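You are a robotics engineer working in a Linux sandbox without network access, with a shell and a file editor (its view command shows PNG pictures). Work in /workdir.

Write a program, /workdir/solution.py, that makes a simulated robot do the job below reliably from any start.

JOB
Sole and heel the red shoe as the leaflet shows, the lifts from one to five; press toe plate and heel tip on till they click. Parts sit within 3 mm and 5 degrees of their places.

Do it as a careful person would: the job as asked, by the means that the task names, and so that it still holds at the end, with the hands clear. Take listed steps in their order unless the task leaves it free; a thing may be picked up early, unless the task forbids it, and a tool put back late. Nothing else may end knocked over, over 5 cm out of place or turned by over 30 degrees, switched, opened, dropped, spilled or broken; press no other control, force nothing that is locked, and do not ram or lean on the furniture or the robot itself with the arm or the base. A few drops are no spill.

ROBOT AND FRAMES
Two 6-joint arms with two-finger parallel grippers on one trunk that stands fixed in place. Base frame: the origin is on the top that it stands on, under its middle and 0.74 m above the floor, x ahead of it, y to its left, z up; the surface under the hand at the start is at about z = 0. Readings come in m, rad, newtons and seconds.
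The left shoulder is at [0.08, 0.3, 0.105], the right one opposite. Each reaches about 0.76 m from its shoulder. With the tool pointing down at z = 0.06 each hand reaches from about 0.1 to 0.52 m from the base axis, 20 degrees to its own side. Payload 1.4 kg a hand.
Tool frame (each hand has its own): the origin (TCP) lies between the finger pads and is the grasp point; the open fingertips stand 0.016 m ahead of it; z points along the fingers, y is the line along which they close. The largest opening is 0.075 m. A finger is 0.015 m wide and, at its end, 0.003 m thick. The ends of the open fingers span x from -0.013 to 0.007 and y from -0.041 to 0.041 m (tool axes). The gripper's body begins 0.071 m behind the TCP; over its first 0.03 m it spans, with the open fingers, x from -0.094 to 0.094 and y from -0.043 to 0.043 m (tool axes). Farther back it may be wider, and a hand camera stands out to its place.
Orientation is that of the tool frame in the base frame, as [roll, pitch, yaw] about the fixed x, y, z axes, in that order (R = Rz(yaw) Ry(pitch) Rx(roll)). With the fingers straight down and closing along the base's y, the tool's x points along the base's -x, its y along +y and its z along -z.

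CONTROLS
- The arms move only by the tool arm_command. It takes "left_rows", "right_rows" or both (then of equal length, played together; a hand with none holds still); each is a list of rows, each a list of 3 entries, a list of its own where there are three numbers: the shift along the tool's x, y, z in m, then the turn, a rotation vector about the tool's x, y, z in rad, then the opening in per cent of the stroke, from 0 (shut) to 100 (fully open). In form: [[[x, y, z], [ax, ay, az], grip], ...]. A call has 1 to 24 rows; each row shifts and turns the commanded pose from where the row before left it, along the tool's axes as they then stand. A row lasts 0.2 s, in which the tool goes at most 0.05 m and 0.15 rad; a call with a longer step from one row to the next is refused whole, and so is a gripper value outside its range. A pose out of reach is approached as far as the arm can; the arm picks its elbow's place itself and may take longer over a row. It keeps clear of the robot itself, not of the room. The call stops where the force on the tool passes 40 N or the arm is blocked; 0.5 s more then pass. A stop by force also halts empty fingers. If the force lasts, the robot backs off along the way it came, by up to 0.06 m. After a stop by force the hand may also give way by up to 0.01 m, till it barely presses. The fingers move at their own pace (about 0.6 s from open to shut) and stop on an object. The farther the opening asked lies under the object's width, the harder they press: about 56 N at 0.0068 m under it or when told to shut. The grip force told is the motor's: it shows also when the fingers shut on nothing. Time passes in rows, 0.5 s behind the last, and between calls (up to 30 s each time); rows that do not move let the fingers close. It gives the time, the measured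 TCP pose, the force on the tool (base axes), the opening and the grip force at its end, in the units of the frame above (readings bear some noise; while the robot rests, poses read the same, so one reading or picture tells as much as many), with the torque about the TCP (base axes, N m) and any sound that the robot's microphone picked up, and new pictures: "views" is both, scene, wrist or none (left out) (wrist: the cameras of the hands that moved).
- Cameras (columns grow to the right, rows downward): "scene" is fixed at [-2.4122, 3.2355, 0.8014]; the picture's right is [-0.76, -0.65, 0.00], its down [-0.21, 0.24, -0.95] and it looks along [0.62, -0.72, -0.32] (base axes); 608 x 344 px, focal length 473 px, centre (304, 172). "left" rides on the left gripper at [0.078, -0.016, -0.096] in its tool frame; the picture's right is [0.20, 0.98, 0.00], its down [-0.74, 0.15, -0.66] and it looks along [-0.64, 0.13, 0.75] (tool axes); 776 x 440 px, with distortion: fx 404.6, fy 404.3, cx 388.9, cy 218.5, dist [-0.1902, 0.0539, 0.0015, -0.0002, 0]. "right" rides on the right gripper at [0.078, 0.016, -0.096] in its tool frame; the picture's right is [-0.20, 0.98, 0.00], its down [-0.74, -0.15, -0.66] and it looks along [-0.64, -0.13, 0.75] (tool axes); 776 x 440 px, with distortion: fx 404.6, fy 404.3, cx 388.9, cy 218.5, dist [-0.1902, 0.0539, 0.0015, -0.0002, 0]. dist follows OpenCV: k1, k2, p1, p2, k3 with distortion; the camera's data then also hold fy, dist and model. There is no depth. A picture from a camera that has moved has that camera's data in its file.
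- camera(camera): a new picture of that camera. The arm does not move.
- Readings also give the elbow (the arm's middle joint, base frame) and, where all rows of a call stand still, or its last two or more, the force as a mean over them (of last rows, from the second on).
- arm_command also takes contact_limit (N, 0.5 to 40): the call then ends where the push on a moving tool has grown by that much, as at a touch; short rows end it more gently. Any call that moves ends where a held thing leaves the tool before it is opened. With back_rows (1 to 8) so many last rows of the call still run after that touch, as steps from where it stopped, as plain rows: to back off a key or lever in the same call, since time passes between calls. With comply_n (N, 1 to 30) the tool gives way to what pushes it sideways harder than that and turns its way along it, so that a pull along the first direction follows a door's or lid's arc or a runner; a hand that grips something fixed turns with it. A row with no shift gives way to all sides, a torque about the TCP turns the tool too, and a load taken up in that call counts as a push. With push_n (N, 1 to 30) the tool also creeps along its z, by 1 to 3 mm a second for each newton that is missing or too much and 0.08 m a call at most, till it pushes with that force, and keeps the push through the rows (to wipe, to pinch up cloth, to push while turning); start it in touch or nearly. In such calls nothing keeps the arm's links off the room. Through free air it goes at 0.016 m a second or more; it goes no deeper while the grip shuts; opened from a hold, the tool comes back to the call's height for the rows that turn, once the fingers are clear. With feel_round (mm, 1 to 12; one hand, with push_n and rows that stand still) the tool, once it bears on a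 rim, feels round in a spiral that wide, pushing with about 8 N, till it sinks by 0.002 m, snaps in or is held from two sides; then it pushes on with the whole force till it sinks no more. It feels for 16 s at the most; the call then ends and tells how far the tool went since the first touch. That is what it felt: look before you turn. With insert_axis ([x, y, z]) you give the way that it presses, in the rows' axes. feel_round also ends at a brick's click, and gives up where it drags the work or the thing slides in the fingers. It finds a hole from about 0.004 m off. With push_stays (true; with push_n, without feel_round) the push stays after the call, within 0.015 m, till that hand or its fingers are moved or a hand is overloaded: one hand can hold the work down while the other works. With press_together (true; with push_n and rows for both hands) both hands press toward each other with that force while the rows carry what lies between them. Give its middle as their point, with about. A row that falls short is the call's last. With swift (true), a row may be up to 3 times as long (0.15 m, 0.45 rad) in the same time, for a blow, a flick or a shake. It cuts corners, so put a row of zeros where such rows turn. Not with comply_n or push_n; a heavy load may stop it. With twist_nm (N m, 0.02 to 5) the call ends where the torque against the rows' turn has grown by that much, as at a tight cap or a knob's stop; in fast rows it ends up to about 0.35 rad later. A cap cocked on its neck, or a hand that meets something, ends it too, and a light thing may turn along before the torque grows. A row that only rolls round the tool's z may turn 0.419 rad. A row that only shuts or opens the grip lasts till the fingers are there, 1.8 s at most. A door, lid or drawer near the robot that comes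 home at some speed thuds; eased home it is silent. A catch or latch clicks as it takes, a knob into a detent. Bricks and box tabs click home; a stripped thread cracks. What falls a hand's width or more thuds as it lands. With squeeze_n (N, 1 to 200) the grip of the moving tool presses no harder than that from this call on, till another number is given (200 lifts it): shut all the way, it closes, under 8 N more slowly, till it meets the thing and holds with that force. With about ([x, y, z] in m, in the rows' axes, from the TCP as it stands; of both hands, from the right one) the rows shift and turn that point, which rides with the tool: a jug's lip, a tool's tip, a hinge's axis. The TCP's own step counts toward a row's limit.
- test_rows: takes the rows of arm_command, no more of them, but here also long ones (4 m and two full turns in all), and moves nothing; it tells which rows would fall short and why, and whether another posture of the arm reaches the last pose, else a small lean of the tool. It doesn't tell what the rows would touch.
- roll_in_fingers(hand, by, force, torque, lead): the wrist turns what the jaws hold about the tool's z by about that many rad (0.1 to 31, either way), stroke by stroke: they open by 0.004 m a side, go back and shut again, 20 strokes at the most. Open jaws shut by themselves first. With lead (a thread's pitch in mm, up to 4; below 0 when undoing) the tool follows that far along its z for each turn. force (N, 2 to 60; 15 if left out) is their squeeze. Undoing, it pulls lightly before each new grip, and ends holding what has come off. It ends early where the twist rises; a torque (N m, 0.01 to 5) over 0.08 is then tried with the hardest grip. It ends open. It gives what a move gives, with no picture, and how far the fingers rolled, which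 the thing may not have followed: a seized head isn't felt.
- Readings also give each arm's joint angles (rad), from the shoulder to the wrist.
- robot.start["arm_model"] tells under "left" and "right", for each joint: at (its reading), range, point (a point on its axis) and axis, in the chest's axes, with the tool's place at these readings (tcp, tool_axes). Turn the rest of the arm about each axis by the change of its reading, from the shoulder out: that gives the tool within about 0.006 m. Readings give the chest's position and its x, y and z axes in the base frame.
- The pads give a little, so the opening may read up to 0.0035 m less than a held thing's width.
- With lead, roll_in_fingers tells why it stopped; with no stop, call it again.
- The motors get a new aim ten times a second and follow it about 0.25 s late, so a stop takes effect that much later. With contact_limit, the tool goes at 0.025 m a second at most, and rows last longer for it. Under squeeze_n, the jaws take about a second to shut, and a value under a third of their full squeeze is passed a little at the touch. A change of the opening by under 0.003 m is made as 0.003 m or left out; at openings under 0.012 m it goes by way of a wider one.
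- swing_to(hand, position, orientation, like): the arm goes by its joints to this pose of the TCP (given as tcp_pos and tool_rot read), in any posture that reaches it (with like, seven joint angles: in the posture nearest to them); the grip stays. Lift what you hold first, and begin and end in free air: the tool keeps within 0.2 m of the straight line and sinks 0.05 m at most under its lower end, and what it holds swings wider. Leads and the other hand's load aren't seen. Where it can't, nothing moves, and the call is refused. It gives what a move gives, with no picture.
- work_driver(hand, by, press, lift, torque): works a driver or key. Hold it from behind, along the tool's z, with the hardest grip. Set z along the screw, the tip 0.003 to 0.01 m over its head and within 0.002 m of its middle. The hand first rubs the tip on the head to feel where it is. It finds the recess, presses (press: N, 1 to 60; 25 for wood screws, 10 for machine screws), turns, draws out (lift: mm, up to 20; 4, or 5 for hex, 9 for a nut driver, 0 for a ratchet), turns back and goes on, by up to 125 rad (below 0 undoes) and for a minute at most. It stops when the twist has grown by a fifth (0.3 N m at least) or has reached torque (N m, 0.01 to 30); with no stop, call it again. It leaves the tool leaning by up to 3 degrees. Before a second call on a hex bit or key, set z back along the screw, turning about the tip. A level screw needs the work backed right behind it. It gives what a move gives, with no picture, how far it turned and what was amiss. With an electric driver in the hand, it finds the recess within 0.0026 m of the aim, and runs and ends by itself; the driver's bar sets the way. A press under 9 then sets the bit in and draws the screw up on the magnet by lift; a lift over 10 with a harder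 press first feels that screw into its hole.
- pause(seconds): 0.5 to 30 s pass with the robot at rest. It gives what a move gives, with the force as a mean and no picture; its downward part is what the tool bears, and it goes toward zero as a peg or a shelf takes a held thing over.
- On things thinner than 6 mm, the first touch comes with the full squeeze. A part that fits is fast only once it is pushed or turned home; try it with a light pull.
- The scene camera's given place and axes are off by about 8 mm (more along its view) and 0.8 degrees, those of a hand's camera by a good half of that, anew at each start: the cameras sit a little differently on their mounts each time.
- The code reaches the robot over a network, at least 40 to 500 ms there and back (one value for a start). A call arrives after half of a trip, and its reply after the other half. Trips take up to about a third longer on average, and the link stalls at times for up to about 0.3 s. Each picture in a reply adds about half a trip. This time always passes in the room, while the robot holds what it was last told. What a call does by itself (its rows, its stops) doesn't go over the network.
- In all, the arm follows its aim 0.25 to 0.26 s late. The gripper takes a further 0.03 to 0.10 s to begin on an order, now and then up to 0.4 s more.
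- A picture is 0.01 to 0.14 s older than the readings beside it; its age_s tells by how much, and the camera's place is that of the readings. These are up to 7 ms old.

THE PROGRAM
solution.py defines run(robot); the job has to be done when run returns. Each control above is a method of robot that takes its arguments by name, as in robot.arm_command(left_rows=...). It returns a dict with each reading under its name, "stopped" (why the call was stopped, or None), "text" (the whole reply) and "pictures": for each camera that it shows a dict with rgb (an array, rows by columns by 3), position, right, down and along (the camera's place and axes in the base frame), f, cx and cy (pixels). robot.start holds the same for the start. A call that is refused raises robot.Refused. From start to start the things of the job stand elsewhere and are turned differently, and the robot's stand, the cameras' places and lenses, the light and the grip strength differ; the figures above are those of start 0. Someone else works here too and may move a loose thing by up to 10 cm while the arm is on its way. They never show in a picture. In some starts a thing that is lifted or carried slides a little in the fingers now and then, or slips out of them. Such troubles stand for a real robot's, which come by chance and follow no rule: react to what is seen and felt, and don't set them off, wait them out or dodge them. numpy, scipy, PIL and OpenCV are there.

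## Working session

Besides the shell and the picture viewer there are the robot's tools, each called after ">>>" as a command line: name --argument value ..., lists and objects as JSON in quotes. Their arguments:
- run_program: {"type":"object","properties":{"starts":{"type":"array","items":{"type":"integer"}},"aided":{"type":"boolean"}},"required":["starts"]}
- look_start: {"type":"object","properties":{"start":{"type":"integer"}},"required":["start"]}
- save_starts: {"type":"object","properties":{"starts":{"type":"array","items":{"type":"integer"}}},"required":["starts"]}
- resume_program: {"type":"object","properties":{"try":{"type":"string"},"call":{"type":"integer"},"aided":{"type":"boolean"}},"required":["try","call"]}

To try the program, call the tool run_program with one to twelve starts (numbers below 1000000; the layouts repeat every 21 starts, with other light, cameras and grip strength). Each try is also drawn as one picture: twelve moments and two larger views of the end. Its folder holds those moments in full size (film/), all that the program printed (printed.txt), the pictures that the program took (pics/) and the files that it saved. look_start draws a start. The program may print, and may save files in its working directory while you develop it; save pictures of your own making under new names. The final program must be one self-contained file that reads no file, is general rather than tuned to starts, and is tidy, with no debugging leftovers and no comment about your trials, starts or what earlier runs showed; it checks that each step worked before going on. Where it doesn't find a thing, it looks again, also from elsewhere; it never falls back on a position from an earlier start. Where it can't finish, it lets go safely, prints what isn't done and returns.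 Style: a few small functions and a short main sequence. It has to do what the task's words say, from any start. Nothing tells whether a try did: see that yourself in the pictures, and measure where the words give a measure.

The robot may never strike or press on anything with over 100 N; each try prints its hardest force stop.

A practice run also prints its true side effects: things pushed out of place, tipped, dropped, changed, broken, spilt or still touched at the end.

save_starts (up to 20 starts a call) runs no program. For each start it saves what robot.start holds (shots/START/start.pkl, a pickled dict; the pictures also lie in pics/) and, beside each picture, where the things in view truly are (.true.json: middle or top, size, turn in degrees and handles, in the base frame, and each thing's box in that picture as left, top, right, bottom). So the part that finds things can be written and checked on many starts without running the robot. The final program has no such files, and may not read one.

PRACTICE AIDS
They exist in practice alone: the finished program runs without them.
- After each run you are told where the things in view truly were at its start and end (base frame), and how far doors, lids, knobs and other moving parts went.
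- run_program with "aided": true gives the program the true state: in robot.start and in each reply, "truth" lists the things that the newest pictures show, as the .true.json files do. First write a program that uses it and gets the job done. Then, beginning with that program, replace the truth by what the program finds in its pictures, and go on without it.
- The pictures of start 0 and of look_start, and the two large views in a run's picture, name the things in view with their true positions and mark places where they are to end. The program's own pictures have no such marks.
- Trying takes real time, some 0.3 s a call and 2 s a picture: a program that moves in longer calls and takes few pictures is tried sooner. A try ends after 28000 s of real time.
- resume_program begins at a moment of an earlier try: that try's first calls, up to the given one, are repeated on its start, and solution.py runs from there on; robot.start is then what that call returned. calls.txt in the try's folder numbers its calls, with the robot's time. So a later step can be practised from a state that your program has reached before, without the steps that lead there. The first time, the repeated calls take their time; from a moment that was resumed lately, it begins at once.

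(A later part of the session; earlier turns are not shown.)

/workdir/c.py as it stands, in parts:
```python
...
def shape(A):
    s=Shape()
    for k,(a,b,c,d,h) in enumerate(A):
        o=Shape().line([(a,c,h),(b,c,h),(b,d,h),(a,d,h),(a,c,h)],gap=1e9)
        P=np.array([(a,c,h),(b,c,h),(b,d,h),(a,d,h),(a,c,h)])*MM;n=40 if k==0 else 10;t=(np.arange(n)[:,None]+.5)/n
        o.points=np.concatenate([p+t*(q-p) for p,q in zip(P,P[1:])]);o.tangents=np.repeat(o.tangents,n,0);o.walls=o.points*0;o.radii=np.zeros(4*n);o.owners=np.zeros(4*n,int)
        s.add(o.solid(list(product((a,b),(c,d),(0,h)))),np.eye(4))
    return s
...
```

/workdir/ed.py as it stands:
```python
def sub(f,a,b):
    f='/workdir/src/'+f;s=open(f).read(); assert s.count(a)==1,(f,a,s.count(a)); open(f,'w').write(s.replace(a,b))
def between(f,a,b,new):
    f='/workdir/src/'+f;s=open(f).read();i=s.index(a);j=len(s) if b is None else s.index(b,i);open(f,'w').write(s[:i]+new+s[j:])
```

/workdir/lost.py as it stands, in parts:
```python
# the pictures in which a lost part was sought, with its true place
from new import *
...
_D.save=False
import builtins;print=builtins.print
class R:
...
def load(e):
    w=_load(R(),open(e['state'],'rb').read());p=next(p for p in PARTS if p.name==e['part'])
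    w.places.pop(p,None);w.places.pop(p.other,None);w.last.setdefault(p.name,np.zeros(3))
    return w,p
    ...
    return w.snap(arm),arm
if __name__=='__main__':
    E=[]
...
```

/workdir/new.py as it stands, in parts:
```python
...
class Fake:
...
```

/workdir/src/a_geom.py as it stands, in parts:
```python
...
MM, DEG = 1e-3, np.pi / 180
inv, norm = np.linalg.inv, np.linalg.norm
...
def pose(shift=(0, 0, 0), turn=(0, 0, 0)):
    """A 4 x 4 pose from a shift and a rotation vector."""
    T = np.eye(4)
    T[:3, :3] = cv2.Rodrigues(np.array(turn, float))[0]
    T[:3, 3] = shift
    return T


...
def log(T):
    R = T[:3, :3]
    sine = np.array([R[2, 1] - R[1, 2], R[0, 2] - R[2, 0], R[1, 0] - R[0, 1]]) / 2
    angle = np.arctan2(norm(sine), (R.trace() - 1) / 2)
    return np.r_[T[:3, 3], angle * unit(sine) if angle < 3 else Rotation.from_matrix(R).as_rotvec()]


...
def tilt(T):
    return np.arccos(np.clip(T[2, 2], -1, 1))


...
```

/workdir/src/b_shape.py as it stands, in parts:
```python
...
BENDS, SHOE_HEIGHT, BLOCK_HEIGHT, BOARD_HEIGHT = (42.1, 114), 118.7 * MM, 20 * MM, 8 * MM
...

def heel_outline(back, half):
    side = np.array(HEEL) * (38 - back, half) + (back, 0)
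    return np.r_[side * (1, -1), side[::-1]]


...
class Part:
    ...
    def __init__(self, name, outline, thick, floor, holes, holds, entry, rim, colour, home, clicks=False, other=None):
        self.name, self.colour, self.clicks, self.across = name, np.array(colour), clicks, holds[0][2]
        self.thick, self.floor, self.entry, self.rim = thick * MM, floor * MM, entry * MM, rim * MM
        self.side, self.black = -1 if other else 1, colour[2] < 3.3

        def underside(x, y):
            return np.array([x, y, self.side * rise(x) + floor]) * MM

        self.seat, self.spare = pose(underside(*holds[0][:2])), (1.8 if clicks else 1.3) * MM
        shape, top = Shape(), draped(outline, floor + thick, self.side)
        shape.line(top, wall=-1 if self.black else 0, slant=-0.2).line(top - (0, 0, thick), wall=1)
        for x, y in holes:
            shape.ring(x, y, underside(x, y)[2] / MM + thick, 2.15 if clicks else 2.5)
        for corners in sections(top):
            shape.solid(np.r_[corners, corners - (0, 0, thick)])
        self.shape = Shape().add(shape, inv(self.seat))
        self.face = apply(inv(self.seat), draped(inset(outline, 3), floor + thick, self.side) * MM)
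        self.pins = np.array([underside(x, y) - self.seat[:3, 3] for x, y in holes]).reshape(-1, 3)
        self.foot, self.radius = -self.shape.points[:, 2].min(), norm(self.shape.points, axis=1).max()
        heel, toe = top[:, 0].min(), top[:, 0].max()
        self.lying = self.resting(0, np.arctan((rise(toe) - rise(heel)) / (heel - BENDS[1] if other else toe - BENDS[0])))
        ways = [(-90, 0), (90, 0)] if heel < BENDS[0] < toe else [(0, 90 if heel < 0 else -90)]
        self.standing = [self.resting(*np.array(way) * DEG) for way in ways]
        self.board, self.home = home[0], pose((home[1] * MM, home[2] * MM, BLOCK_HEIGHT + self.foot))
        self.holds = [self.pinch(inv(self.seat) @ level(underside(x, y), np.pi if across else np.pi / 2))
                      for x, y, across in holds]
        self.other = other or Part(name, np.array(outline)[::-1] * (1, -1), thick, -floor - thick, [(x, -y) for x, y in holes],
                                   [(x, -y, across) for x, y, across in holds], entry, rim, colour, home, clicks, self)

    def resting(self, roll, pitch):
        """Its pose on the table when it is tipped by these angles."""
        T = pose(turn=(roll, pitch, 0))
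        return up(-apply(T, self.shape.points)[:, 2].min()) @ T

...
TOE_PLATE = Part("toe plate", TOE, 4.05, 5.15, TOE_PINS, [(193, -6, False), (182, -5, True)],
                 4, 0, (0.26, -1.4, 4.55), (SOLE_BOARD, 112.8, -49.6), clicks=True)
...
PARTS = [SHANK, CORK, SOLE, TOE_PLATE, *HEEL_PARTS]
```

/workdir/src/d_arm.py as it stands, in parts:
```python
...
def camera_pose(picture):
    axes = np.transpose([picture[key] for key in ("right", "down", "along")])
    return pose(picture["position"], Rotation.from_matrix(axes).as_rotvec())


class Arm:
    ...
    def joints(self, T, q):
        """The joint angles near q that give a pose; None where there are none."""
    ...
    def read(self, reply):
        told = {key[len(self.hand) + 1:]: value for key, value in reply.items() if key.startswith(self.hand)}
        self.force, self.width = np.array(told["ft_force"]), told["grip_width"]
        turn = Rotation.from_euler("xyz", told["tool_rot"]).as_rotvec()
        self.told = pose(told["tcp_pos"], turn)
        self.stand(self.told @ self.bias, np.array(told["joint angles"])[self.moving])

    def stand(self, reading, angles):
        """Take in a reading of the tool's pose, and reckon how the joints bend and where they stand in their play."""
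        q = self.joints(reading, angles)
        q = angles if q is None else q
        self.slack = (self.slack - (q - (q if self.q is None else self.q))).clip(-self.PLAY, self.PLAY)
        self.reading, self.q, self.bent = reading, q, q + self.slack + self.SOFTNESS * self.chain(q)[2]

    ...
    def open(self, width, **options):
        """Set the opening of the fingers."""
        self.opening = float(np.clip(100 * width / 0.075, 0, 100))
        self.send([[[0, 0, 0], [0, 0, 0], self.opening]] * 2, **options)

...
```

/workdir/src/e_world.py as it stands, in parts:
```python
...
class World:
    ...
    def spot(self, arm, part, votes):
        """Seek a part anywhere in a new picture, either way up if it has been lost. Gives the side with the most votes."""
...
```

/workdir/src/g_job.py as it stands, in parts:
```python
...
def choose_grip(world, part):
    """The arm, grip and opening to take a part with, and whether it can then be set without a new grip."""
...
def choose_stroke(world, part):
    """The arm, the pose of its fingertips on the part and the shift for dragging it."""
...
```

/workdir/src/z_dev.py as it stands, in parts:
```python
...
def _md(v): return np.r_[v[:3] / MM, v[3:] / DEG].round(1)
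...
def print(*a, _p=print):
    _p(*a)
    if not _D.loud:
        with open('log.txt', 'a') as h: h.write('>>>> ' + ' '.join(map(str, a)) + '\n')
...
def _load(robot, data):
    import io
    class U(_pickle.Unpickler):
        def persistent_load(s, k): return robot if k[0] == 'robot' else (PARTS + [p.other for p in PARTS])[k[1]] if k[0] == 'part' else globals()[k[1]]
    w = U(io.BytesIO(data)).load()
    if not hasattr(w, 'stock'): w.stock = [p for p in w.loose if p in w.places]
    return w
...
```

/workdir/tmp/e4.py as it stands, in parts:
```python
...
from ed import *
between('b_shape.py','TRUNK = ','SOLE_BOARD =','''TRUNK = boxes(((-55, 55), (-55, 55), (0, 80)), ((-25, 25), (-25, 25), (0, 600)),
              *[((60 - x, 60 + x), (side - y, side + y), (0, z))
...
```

View /workdir/tmp/a.jpg

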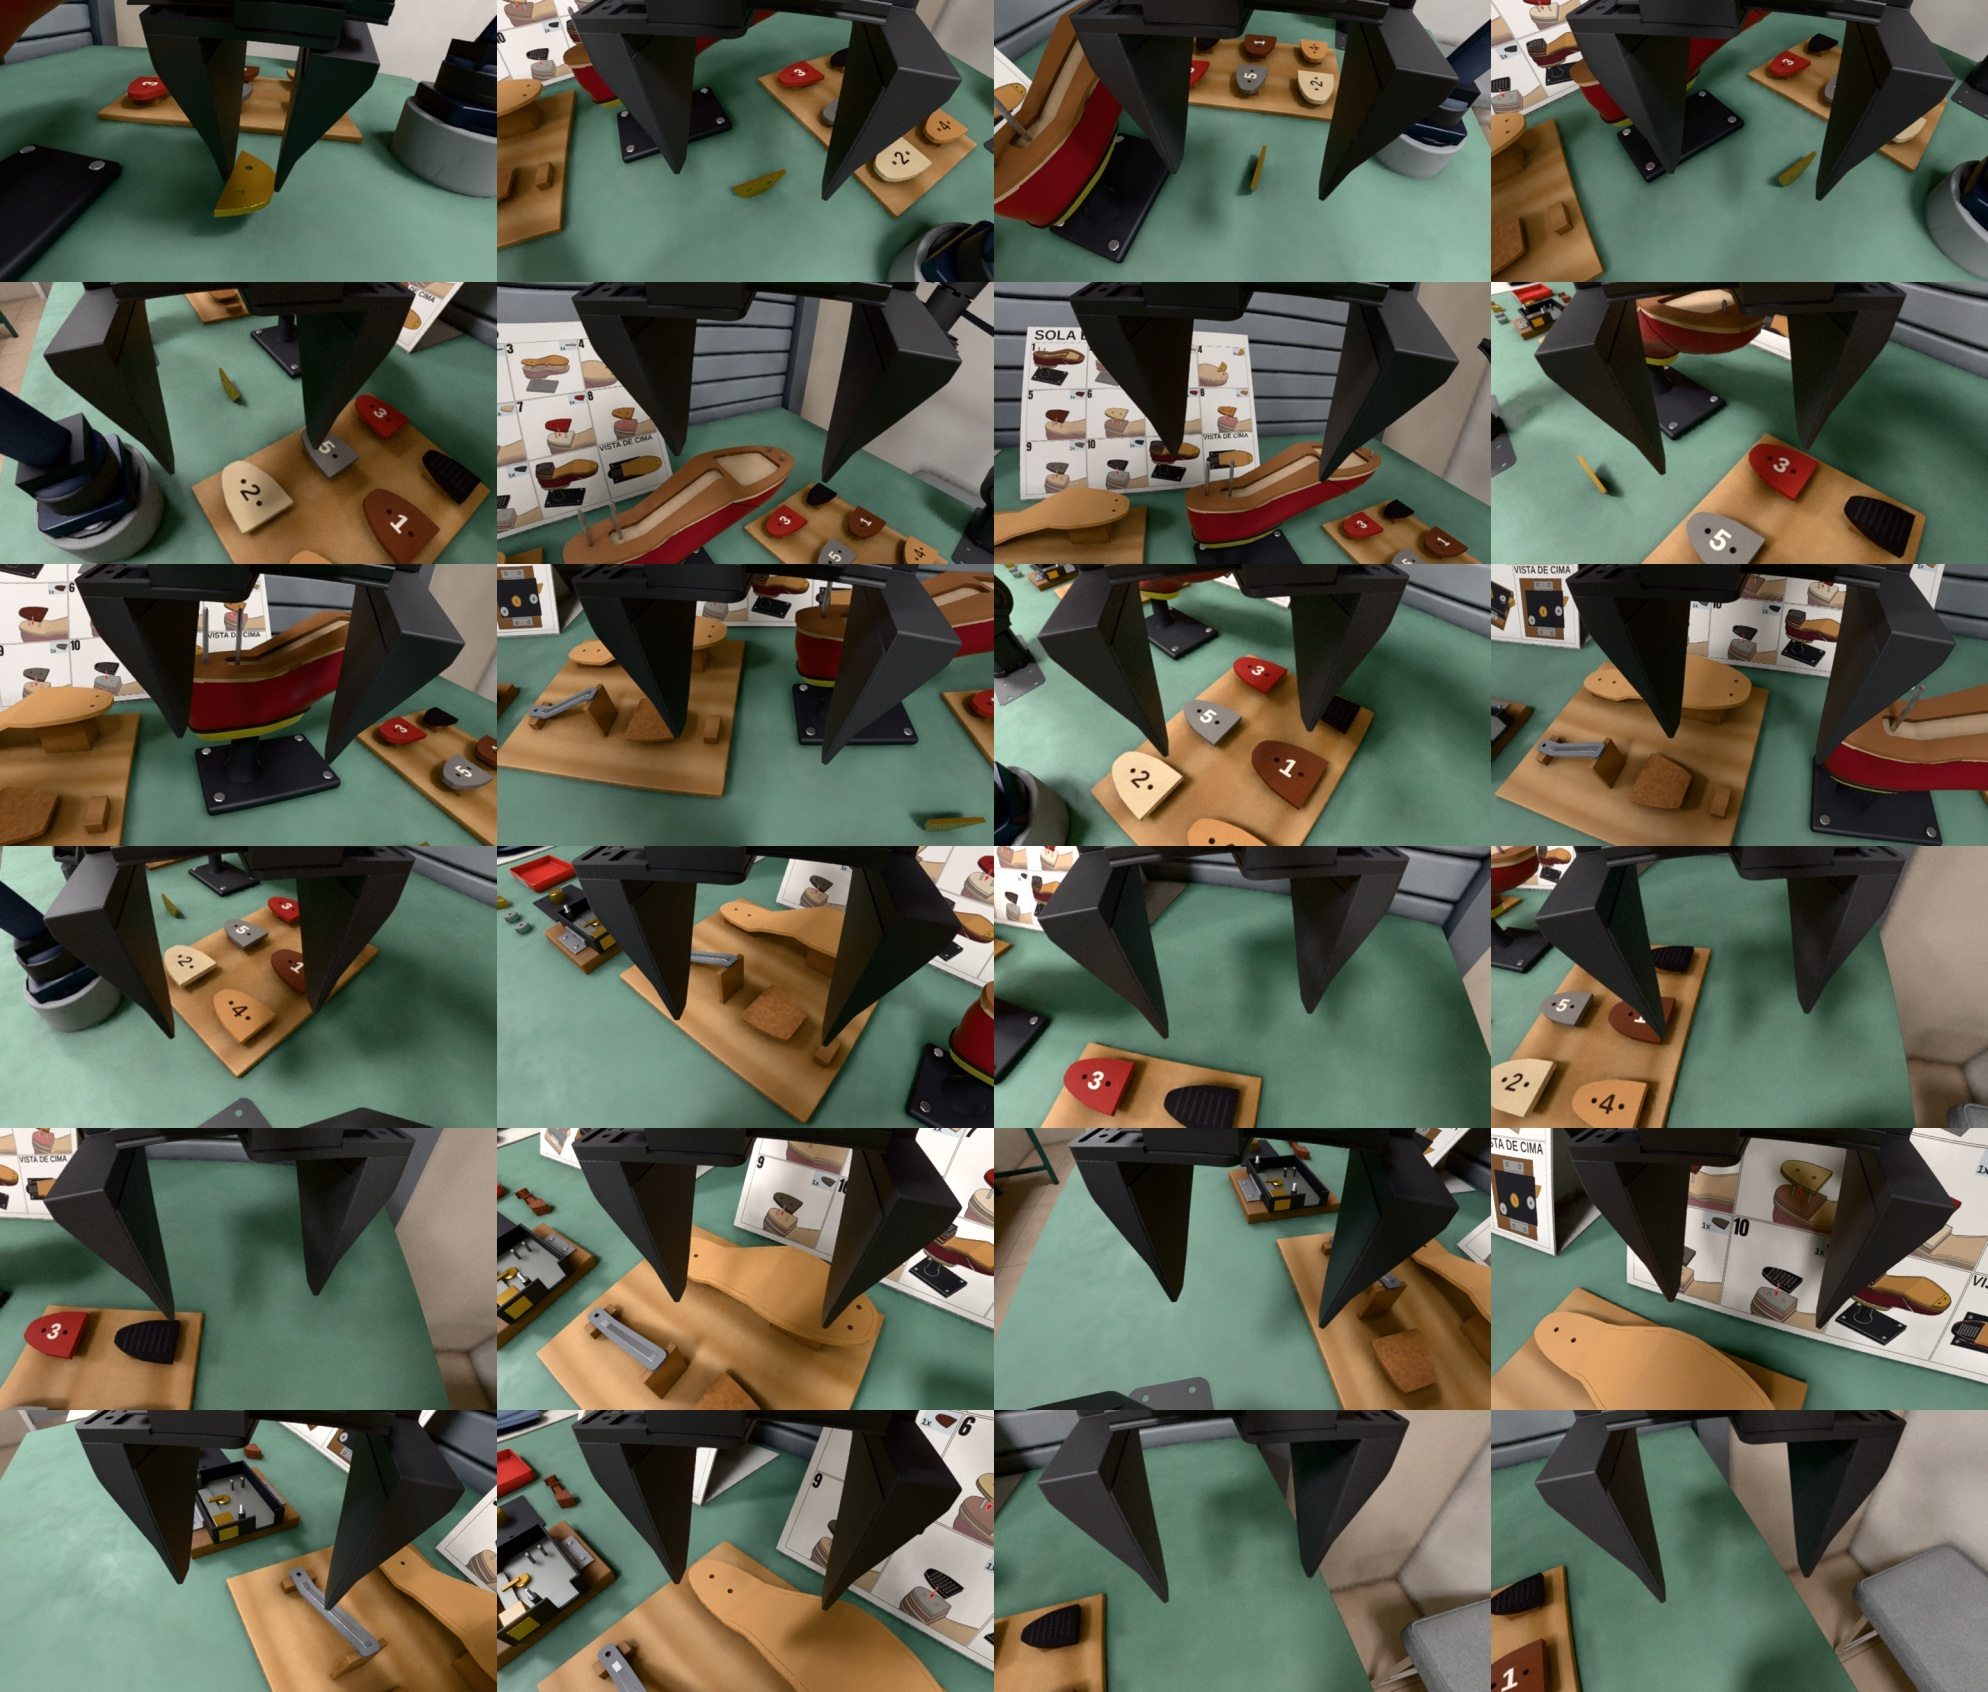

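```bash
cd /workdir && python - <<'E'
from ed import *
sub('b_shape.py','''        ways = [(-90, 0), (90, 0)] if heel < BENDS[0] < toe else [(0, 90 if heel < 0 else -90)]
        self.standing = [self.resting(*np.array(way) * DEG) for way in ways]
''','''        self.standing = [self.resting(-y * np.pi / 2, x * np.pi / 2) for x, y in footings(self.shape.points[:, :2])]
''')
sub('b_shape.py','''def heel_outline(''','''def footings(points):
    """The directions of the edges on which a flat thing with these points can stand."""
    ways = np.c_[np.cos(np.arange(360) * DEG), np.sin(np.arange(360) * DEG)]
    heights = ((points - points.mean(0)) @ ways.T).max(0)
    lowest = np.min([np.roll(heights, k) for k in range(-25, 26)], axis=0)
    return ways[(heights == lowest) & (heights < 2 * heights.min())]


def heel_outline(''')
E
cat > t_std.py <<'E'
exec(open("lost.py").read().split("if __name__")[0])
for p in PARTS: print(p.name,[(_md(log(T))[2:5]) for T in p.standing])
w=_load(R(),open('runs/038_start70/state_186_insert.pkl','rb').read());p=TOE_PLATE
w.last[p.name]=np.zeros(3)
fs=[f for f in sorted(glob.glob('runs/039_start70/pics/*.png')) if not f.split('/')[-1].startswith('000')]
cams=[int(l.split()[0]) for l in open('runs/039_start70/calls.txt') if l.split()[3]=='camera'];k=cams.index(317)
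for f in fs[k+1:k+5]+fs[k+9:k+10]:
    d=json.load(open(f[:-3]+'json'));d['rgb']=cv2.imread(f)[:,:,::-1];h='left' if 'left' in f else 'right';arm=getattr(w,h)
    arm.held=None;arm.width=.075;arm.local=np.eye(4);arm.robot=Fake({'pictures':{h:d}});arm.q=arm.joints(camera_pose(d)@inv(arm.told_mount),arm.at)
    w.places.pop(p,None);w.places.pop(p.other,None);t=time.time();v=Counter();s=w.spot(arm,p,v)
    print(f,s and (s.side,_md(log(w.places[s].pose)),tilt(w.places[s].pose)/DEG,list(v.values())),time.time()-t)
    if s:
        for a in w.arms: a.robot=R()
        t=time.time();c=choose_grip(w,s);print('   grip',c and (c[0].hand,_md(log(c[1].hold)),180-tilt(w.places[s].pose@c[1].pose)/DEG),time.time()-t)
        if not c: c=choose_stroke(w,s);print('   stroke',c[0].hand,180-tilt(c[1])/DEG,c[1][:3,3],c[2])
E
cat > /tmp/q.py <<'E'
E
sed -i 's/^import builtins;print=builtins.print/import builtins;print=builtins.print;_say=lambda *a:None/' lost.py; OMP_NUM_THREADS=1 python t_std.py
```

```text
shank [array([  8., -90.,   0.]), array([ 8., 90., -0.])]
cork filler [array([25.2,  0. , 90. ]), array([ 23.1, -87.3,  21.8]), array([ 25.,  -0., -90.]), array([23.8, 89.3, 11. ])]
sole [array([ 28.5, -89.5,  -9.4]), array([ 31.5,  89.1, -12.5])]
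toe plate [array([11.9, -7.8, 89.7]), array([ 11.9,  -0. , -90. ])]
lift 1 [array([30.5,  0. , 90. ]), array([ 21.9, -86.5, -24.8]), array([ 21.9,  86.5, -24.8])]
lift 2 [array([29.8,  0. , 90. ]), array([ 20.9, -86.9, -23.3]), array([ 20.9,  86.9, -23.3])]
lift 3 [array([29.2,  0. , 90. ]), array([ 19.9, -86.9, -23.3]), array([ 19.9,  86.9, -23.3])]
lift 4 [array([28.7,  0. , 90. ]), array([ 19.1, -86.9, -23.3]), array([ 19.1,  86.9, -23.3])]
lift 5 [array([28.,  0., 90.]), array([ 18. , -87.3, -21.8]), array([ 18. ,  87.3, -21.8])]
heel tip [array([27.6,  0. , 90. ]), array([ 17. , -87.7, -20.2]), array([ 17. ,  87.7, -20.2])]
runs/039_start70/pics/363_left.png (-1, array([ 163.5,   96.7,    9. , -123.9,   -9.5,  126.2]), np.float64(89.07076588155543), [np.float64(0.1500695868252142)]) 7.821008920669556
   grip None 2.4964401721954346
   stroke right 12.266141331499199 [0.16 0.09 0.04] [-0.03  0.    0.  ]
runs/039_start70/pics/366_left.png None 7.163421392440796
runs/039_start70/pics/368_left.png None 7.461408376693726
runs/039_start70/pics/371_right.png None 7.3251636028289795
runs/039_start70/pics/386_left.png None 7.625994682312012
```

```bash
cd /workdir && cat build.sh && wc -l src/* && cat src/a_geom.py src/b_shape.py
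```

```text
#!/bin/bash
# ./build.sh [dev]
cd /workdir
python - "$@" <<'PY'
import glob,sys
fs=sorted(glob.glob('src/[a-y]_*.py'))+(['src/z_dev.py'] if 'dev' in sys.argv else [])
s='\n\n\n'.join(open(f).read().strip('\n') for f in fs)+'\n'
for a in sys.argv[1:]:
    if a.endswith('.py'): s+=open(a).read()
open('solution.py','w').write(s);compile(s,'solution.py','exec');print(len(s.split('\n')),'lines')
PY
   90 src/a_geom.py
  267 src/b_shape.py
  246 src/c_vision.py
  177 src/d_arm.py
  258 src/e_world.py
   74 src/f_route.py
  546 src/g_job.py
  142 src/z_dev.py
 1800 total
"""Sole and heel the red shoe.

The hand cameras fit edge models of the shoe, the parts and the fingers. All sightings together calibrate the
arms as the work goes on. The left hand sets every part; the right hand brings it those that it cannot reach.
"""
from collections import Counter, namedtuple
from contextlib import suppress
from functools import lru_cache
from itertools import combinations, product
from types import SimpleNamespace

import cv2
import numpy as np
from scipy.linalg import block_diag
from scipy.spatial import ConvexHull
from scipy.spatial.transform import Rotation

MM, DEG = 1e-3, np.pi / 180
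inv, norm = np.linalg.inv, np.linalg.norm


class Failed(Exception):
    """A step that could not be done."""


class Missed(Failed):
    """A step went wrong in a way that another try can make good."""


# ---------------------------------------------------------------- poses

def pose(shift=(0, 0, 0), turn=(0, 0, 0)):
    """A 4 x 4 pose from a shift and a rotation vector."""
    T = np.eye(4)
    T[:3, :3] = cv2.Rodrigues(np.array(turn, float))[0]
    T[:3, 3] = shift
    return T


def exp(v):
    return pose(v[:3], v[3:])


def log(T):
    R = T[:3, :3]
    sine = np.array([R[2, 1] - R[1, 2], R[0, 2] - R[2, 0], R[1, 0] - R[0, 1]]) / 2
    angle = np.arctan2(norm(sine), (R.trace() - 1) / 2)
    return np.r_[T[:3, 3], angle * unit(sine) if angle < 3 else Rotation.from_matrix(R).as_rotvec()]


def adjoint(T):
    """Carries a small motion from the frame T into the frame that T is given in."""
    (x, y, z), A = T[:3, 3], np.zeros((6, 6))
    A[:3, :3] = A[3:, 3:] = T[:3, :3]
    A[:3, 3:] = np.array([[0, -z, y], [z, 0, -x], [-y, x, 0]]) @ T[:3, :3]
    return A


def apply(T, points):
    return points @ T[:3, :3].T + T[:3, 3]


def unit(v):
    return v / np.maximum(norm(v, axis=-1, keepdims=True), 1e-12)


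def level(place, yaw):
    return pose(place, (0, 0, yaw))


def up(height):
    return pose((0, 0, height))


def heading(T):
    return np.arctan2(T[1, 0], T[0, 0])


def tilt(T):
    return np.arccos(np.clip(T[2, 2], -1, 1))


def pointing(yaw, lean):
    """The tool pointing down, its camera facing along yaw and its fingers leaning forward by lean."""
    return level((0, 0, 0), yaw) @ pose(turn=(0, np.pi - lean, 0))


def spread(shift, turn):
    """Six sizes of a motion, from mm and degrees."""
    return np.r_[np.broadcast_to(shift, 3) * MM, np.broadcast_to(turn, 3) * DEG]
# ---------------------------------------------------------------- shapes

class Shape:
    """Edge points and convex solids of a thing. It is drawn in mm and kept in m."""

    def __init__(self):
        self.points, self.tangents, self.walls = np.zeros((3, 0, 3))
        self.radii, self.slants, self.owners, self.solids = np.zeros(0), np.zeros(0), np.zeros(0, int), []

    def line(self, corners, wall=0, slant=0.2, radius=0., gap=2., owner=0):
        """Edges through the corners. With a wall (1: right, -1: left) they show only while it faces the eye by slant."""
        corners = np.array(corners, float) * MM
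        for a, b in zip(corners, corners[1:]):
            n = max(1, round(norm(b - a) / MM / gap))
            self.points = np.r_[self.points, a + (np.arange(n)[:, None] + 0.5) / n * (b - a)]
            self.tangents = np.r_[self.tangents, [unit(b - a)] * n]
            self.walls = np.r_[self.walls, [wall * unit(np.cross(b - a, [0, 0, 1]))] * n]
            self.radii = np.r_[self.radii, [radius * MM] * n]
            self.slants = np.r_[self.slants, [slant * abs(wall)] * n]
            self.owners = np.r_[self.owners, [owner] * n]
        return self

    def ring(self, x, y, z, radius, owner=0):
        angles = np.linspace(0, 2 * np.pi, 13)
        return self.line([(x + radius * np.cos(a), y + radius * np.sin(a), z) for a in angles], gap=9, owner=owner)

    def solid(self, corners):
        corners = np.array(corners, float) * MM
        self.solids.append((0, np.unique(ConvexHull(corners).equations.round(5), axis=0), corners))
        return self

    def add(self, other, T):
        """Take in another shape that stands at T."""
        first = 1 + self.owners.max(initial=-1)
        self.points = np.r_[self.points, apply(T, other.points)]
        self.tangents = np.r_[self.tangents, other.tangents @ T[:3, :3].T]
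        self.walls = np.r_[self.walls, other.walls @ T[:3, :3].T]
        self.radii, self.slants = np.r_[self.radii, other.radii], np.r_[self.slants, other.slants]
        self.owners = np.r_[self.owners, other.owners + first]
        self.solids += [(owner + first, planes @ inv(T), apply(T, corners)) for owner, planes, corners in other.solids]
        return self

    def distances(self, points):
        """About how far each of the points is from the solids."""
        return np.min([(points @ planes[:, :3].T + planes[:, 3]).max(1) for _, planes, _ in self.solids], axis=0)


# The shoe's frame: the origin is the foot of the rear heel pin, x points to the toe, z up.
BENDS, SHOE_HEIGHT, BLOCK_HEIGHT, BOARD_HEIGHT = (42.1, 114), 118.7 * MM, 20 * MM, 8 * MM
HEEL_PINS, TOE_PINS = [(0, 0), (24, 0)], [(189.2, 4.6), (189.2, -16.5)]
WELT = [(-22.2, -0.6), (-21.8, -5.3), (-20.9, -10), (-15.7, -15), (-7.1, -18.8), (1.9, -21.3), (11.5, -23.4),
        (23.7, -24.4), (38.4, -25), (62.4, -24.7), (74.8, -27.3), (102.1, -34.5), (121, -38.9), (136, -41.1),
        (148, -40.3), (161.9, -38.7), (174.2, -36.4), (187.9, -31.4), (197.3, -26.5), (202.9, -21.5), (205.7, -15.9),
        (206.5, -6.4), (205.6, 3.1), (202.5, 9.2), (195.9, 15.7), (184.6, 22.1), (173, 27.5), (160.6, 31.1),
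        (148.5, 33.9), (135.7, 36.3), (120.5, 35.9), (104, 34.1), (89.5, 32.1), (62.5, 27.7), (38.2, 26.5),
        (23.7, 25.2), (11.5, 23.4), (1.9, 20.8), (-6.4, 17.9), (-14, 14.3), (-19, 10.4), (-21.3, 6.5)]
POCKET = [(128.8, -26.8), (131.8, -29.7), (145.8, -29.2), (160, -27.6), (170.8, -25.6), (179.4, -22.7), (181.4, -20.7),
          (181.4, 10.6), (180, 13.1), (171, 17.4), (160.4, 20.7), (146.4, 24), (134.8, 26.2), (131.1, 25.6),
          (128.9, 23.4)]
TOE = [(181.1, -32.2), (189.6, -28.7), (196.7, -24.8), (201.5, -20.5), (204.2, -15.5), (205, -6.2), (204.1, 2.8),
       (201.4, 8.2), (194.3, 14.9), (181.2, 22.3)]
HEEL = [(0.005, 0.06), (0.019, 0.274), (0.06, 0.421), (0.137, 0.568), (0.252, 0.708), (0.396, 0.838), (0.538, 0.937),
        (0.747, 0.984), (1, 1)]


def rise(x):
    """The height of the welt along the shoe."""
    return np.interp(x, BENDS, (0, 33.9))


def draped(outline, height, side=1):
    """A closed outline laid over the welt at a height, with corners at its bends; upside down for side -1."""
    outline, corners = np.array(outline, float), []
    for a, b in zip(outline, np.roll(outline, -1, 0)):
        cuts = sorted((x - a[0]) / (b[0] - a[0]) for x in BENDS if (a[0] - x) * (b[0] - x) < 0)
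        corners += [a + t * (b - a) for t in [0, *cuts]]
    corners = np.array(corners + corners[:1])
    return np.c_[corners, side * rise(corners[:, 0]) + height]


def sections(corners):
    """The corners of the heel, the waist and the forepart."""
    limits = (-np.inf, *BENDS, np.inf)
    parts = [corners[(corners[:, 0] > a - 1e-6) & (corners[:, 0] < b + 1e-6)] for a, b in zip(limits, limits[1:])]
    return [part for part in parts if len(part) > 2]


def strip(x0, x1, half, r):
    """The outline of a strip with rounded corners."""
    centres = [(x1 - r, half - r), (x0 + r, half - r), (x0 + r, r - half), (x1 - r, r - half)]
    return [(x + r * np.cos(a), y + r * np.sin(a)) for k, (x, y) in enumerate(centres)
            for a in (np.arange(4) * 30 + k * 90) * DEG]


def inset(outline, by):
    outline = np.array(outline)
    inward = unit(np.roll(outline, -1, 0) - outline) @ [[0, 1], [-1, 0]]
    both = inward + np.roll(inward, 1, 0)
    return outline + by * both / (both * inward).sum(1, keepdims=True)


def footings(points):
    """The directions of the edges on which a flat thing with these points can stand."""
    ways = np.c_[np.cos(np.arange(360) * DEG), np.sin(np.arange(360) * DEG)]
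    heights = ((points - points.mean(0)) @ ways.T).max(0)
    lowest = np.min([np.roll(heights, k) for k in range(-25, 26)], axis=0)
    return ways[(heights == lowest) & (heights < 2 * heights.min())]


def heel_outline(back, half):
    side = np.array(HEEL) * (38 - back, half) + (back, 0)
    return np.r_[side * (1, -1), side[::-1]]


def boxes(*spans):
    """A shape of boxes, each given by its spans along x, y and z."""
    shape = Shape()
    for span in spans:
        shape.solid(list(product(*span)))
    return shape


def shoe_shape():
    shape, welt = boxes(((-6, 120), (-43, 40), (-119, -108))), draped(WELT, 0)
    shape.line(welt).line(welt - (0, 0, 3.85), wall=1)
    for hollow in strip(15, 123.9, 8.8, 4.6), POCKET:
        shape.line(draped(hollow, 0)).line(draped(hollow, -3.8), wall=-1)
    for (pins, foot, top, radius), side in product([(HEEL_PINS, 4, 36, 1.95), (TOE_PINS, 37, 41, 1.45)], (1, -1)):
        for x, y in pins:
            shape.line([(x, y, foot), (x, y, top)], radius=radius * side, owner=1)
    for x, y in product((3.9, 110.1), (-32.5, 29.5)):
        shape.ring(x, y, -106.8, 4.95, owner=2)
    for top in sections(welt - (0, 0, 1)):
        shape.solid(np.r_[top, np.c_[top[:, :2], np.interp(top[:, 0], (80, 150, 208), (-62, -15, 12))]])
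    return shape.solid([(30 + 20 * np.cos(a), 20 * np.sin(a), z) for a, z in product(range(6), (-60, -103))])


PINS = boxes(((-2, 2), (-2, 2), (0, 39)), ((22, 26), (-2, 2), (0, 39)))
TRUNK = boxes(((-55, 55), (-55, 55), (0, 80)), ((-25, 25), (-25, 25), (0, 600)),
              *[((60 - x, 60 + x), (side - y, side + y), (0, z))
                for side in (-300, 300) for x, y, z in [(48, 45, 135), (38, 100, 15)]])
SOLE_BOARD = boxes(((-130, 130), (-115, 115), (0, 8)), ((-100, -60), (43, 77), (0, 20)), ((34, 84), (39, 80), (0, 54)),
                   ((-103, -90), (-67, -33), (0, 20)), ((-7, -1), (-67, -33), (0, 54)), ((38, 64), (-63, -37), (0, 20)),
                   ((104, 118), (-64, -36), (0, 20)))
HEEL_BOARD = boxes(((-88, 88), (-125, 125), (0, 8)),
                   *[((x - 17, x + 17), (y - 13, y + 13), (0, 20)) for x, y in product((-46, 46), (-85, 0, 85))])


def finger_shape(width):
    """The outlines of the fingers and the solids of the gripper, in the tool's frame."""
    shape, half = Shape(), width / MM / 2
    for side in 1, -1:
        def place(corners):
            return [(x, side * (y + half), z) for x, y, z in corners]
        shape.line(place([(7.2, 20.6, -42.4), (7.1, 7.62, -11), (7, 2.82, 16.05), (7, 0, 16.05), (-3.8, 0, 16),
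                          (-16.9, 0.07, 1.8), (-50.8, 2.45, -35.2)]), gap=1.5)
        tip, waist, root = ([(x, y, z) for x, y in product((7, back), sides)] for back, sides, z in
                            [(-3.8, (0, 2.8), 16), (-28.6, (1, 7.6), -11), (-66, (2, 24), -50)])
        shape.solid(place(tip + waist)).solid(place(waist + root)).solid(place(product((7, -94), (2, 25), (-48, -62))))
        shape.solid(place(product((-5, 9), (-half - 25, 27), (-80, -64))))
    return shape.solid(list(product((-94, 7), (-45, 45), (-100, -71))))


@lru_cache
def hand_points(width):
    """Points all over the hand with its motor and camera, in the tool's frame, and the room that each one needs."""
    body = boxes(((-94, 12), (-45, 45), (-100, -62)), ((-75, 28), (-28, 28), (-190, -100)),
                 ((60, 100), (-38, 38), (-130, -84)))
    solids = finger_shape(width).solids[:-1] + body.solids
    points = np.concatenate([np.linspace(a, b, 13) for _, _, corners in solids for a, b in combinations(corners, 2)])
    cells = (points / np.where(points[:, 2:] > 0, 0.002, 0.009)).round()
    points = points[np.unique(np.c_[cells, points[:, 2] > 0], axis=0, return_index=True)[1]]
    return points, np.interp(points[:, 2], (-0.05, 0.005), (0.005, 0.0015))


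Grip = namedtuple("Grip", "pose hold width")


class Part:
    """A part of the kit. Its frame lies on its underside, at the first of its holds.

    floor: the height of the underside over the welt once it is seated.
    holds: places in the shoe's frame where it can be pinched, and whether across the shoe. It is set by the first.
    entry, rim: how far over its seat it meets its pins, and then a rim or further pins.
    colour: the logarithms of red over green, blue over green, and green.
    home: its board and its place on that.
    other: the same part lying the other way up. The side of the one on its face is -1.
    """

    def __init__(self, name, outline, thick, floor, holes, holds, entry, rim, colour, home, clicks=False, other=None):
        self.name, self.colour, self.clicks, self.across = name, np.array(colour), clicks, holds[0][2]
        self.thick, self.floor, self.entry, self.rim = thick * MM, floor * MM, entry * MM, rim * MM
        self.side, self.black = -1 if other else 1, colour[2] < 3.3

        def underside(x, y):
            return np.array([x, y, self.side * rise(x) + floor]) * MM

        self.seat, self.spare = pose(underside(*holds[0][:2])), (1.8 if clicks else 1.3) * MM
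        shape, top = Shape(), draped(outline, floor + thick, self.side)
        shape.line(top, wall=-1 if self.black else 0, slant=-0.2).line(top - (0, 0, thick), wall=1)
        for x, y in holes:
            shape.ring(x, y, underside(x, y)[2] / MM + thick, 2.15 if clicks else 2.5)
        for corners in sections(top):
            shape.solid(np.r_[corners, corners - (0, 0, thick)])
        self.shape = Shape().add(shape, inv(self.seat))
        self.face = apply(inv(self.seat), draped(inset(outline, 3), floor + thick, self.side) * MM)
        self.pins = np.array([underside(x, y) - self.seat[:3, 3] for x, y in holes]).reshape(-1, 3)
        self.foot, self.radius = -self.shape.points[:, 2].min(), norm(self.shape.points, axis=1).max()
        heel, toe = top[:, 0].min(), top[:, 0].max()
        self.lying = self.resting(0, np.arctan((rise(toe) - rise(heel)) / (heel - BENDS[1] if other else toe - BENDS[0])))
        self.standing = [self.resting(-y * np.pi / 2, x * np.pi / 2) for x, y in footings(self.shape.points[:, :2])]
        self.board, self.home = home[0], pose((home[1] * MM, home[2] * MM, BLOCK_HEIGHT + self.foot))
        self.holds = [self.pinch(inv(self.seat) @ level(underside(x, y), np.pi if across else np.pi / 2))
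                      for x, y, across in holds]
        self.other = other or Part(name, np.array(outline)[::-1] * (1, -1), thick, -floor - thick, [(x, -y) for x, y in holes],
                                   [(x, -y, across) for x, y, across in holds], entry, rim, colour, home, clicks, self)

    def resting(self, roll, pitch):
        """Its pose on the table when it is tipped by these angles."""
        T = pose(turn=(roll, pitch, 0))
        return up(-apply(T, self.shape.points)[:, 2].min()) @ T

    def overturned(self):
        """Where the frame of its other side lies."""
        return inv(self.seat) @ pose(turn=(np.pi, 0, 0)) @ self.other.seat

    def pinch(self, frame):
        """Centre a frame between fingers that close along its y; give it with the width there."""
        points = apply(inv(frame), self.shape.points)
        sides = points[np.abs(points[:, 0]) < 5 * MM, 1]
        return frame @ pose((0, (sides.min() + sides.max()) / 2, 0)), np.ptp(sides)

    def grip(self, lean, cant=0, hold=0, turn=0):
        """The tool's pose in the part's frame. The fingers' lower corners end just above the underside."""
        frame, width = self.holds[hold]
        corner = np.array([np.interp(lean, (-0.25, 0.25), (-2, 5)), 0, 16]) * MM
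        T = frame @ level((0, 0, 0), turn) @ pose(turn=(cant, 0, 0)) @ pointing(0, lean) @ pose(-corner)
        x, _, z = apply(self.seat @ T, np.array([(7, 0, 16), (-3.8, 0, 16)]) * MM).T
        over = z - self.side * rise(x / MM) * MM - self.floor
        return Grip(up(self.spare - over.min() - abs(np.tan(cant)) * width / 2) @ T, frame, width)

    def setting_grips(self):
        """The grips in which it can be set, the best first."""
        return [self.grip((-lean if self.across else lean) * DEG) for lean in (15, 18, 21, 24, 28, 32, 12)]


def heel_part(name, back, half, thick, floor, holes, colour, home):
    return Part(name, heel_outline(back, half), thick, floor, holes, [((38 + back) / 2, 0, False), (30, 0, True)],
                39.3 - floor, 2, colour, (HEEL_BOARD, *home), clicks=not holes)


SHANK = Part("shank", strip(16.1, 122.8, 8, 3.8), 3.45, -3.8, HEEL_PINS[1:], [(58, 0, True), (90, 0, True), (33, 0, True)],
             43.1, 3.8, (-0.03, 0.04, 4.95), (SOLE_BOARD, -65.3, -49.6))
CORK = Part("cork filler", inset(POCKET, 1.2), 3.65, -3.8, [], [(155, -3, False), (142, -2, True)],
            3.8, 3.8, (0.39, -0.56, 4.6), (SOLE_BOARD, 52.5, -49.3))
SOLE = Part("sole", inset(WELT, -0.5), 4.87, 0.15, HEEL_PINS + TOE_PINS, [(58, 1.2, True), (33, 0.6, True), (86, 0, True)],
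            39.2, 8, (0.27, -0.4, 5.05), (SOLE_BOARD, -35, 63.4))
TOE_PLATE = Part("toe plate", TOE, 4.05, 5.15, TOE_PINS, [(193, -6, False), (182, -5, True)],
                 4, 0, (0.26, -1.4, 4.55), (SOLE_BOARD, 112.8, -49.6), clicks=True)
LIFTS = [heel_part("lift 1", -23, 25, 5.9, 5.15, HEEL_PINS, (0.63, -0.56, 3.9), (42.3, 0)),
         heel_part("lift 2", -21.7, 23.8, 5.9, 11.15, HEEL_PINS, (0.1, -0.19, 5.26), (-49.3, -85.5)),
         heel_part("lift 3", -20.5, 22.6, 5.9, 17.2, HEEL_PINS, (1.24, -0.17, 3.75), (-49.6, 85)),
         heel_part("lift 4", -19.4, 21.65, 5.9, 23.2, HEEL_PINS, (0.32, -0.49, 4.88), (43.3, -85.3)),
         heel_part("lift 5", -18.1, 20.4, 5.9, 29.25, HEEL_PINS, (0.02, -0.02, 4.7), (-48.6, 0))]
HEEL_TIP = heel_part("heel tip", -17.1, 19.2, 6.35, 35.4, [], (0.06, 0.1, 2.95), (44, 85.2))
HEEL_PARTS = [*LIFTS, HEEL_TIP]
PARTS = [SHANK, CORK, SOLE, TOE_PLATE, *HEEL_PARTS]
```

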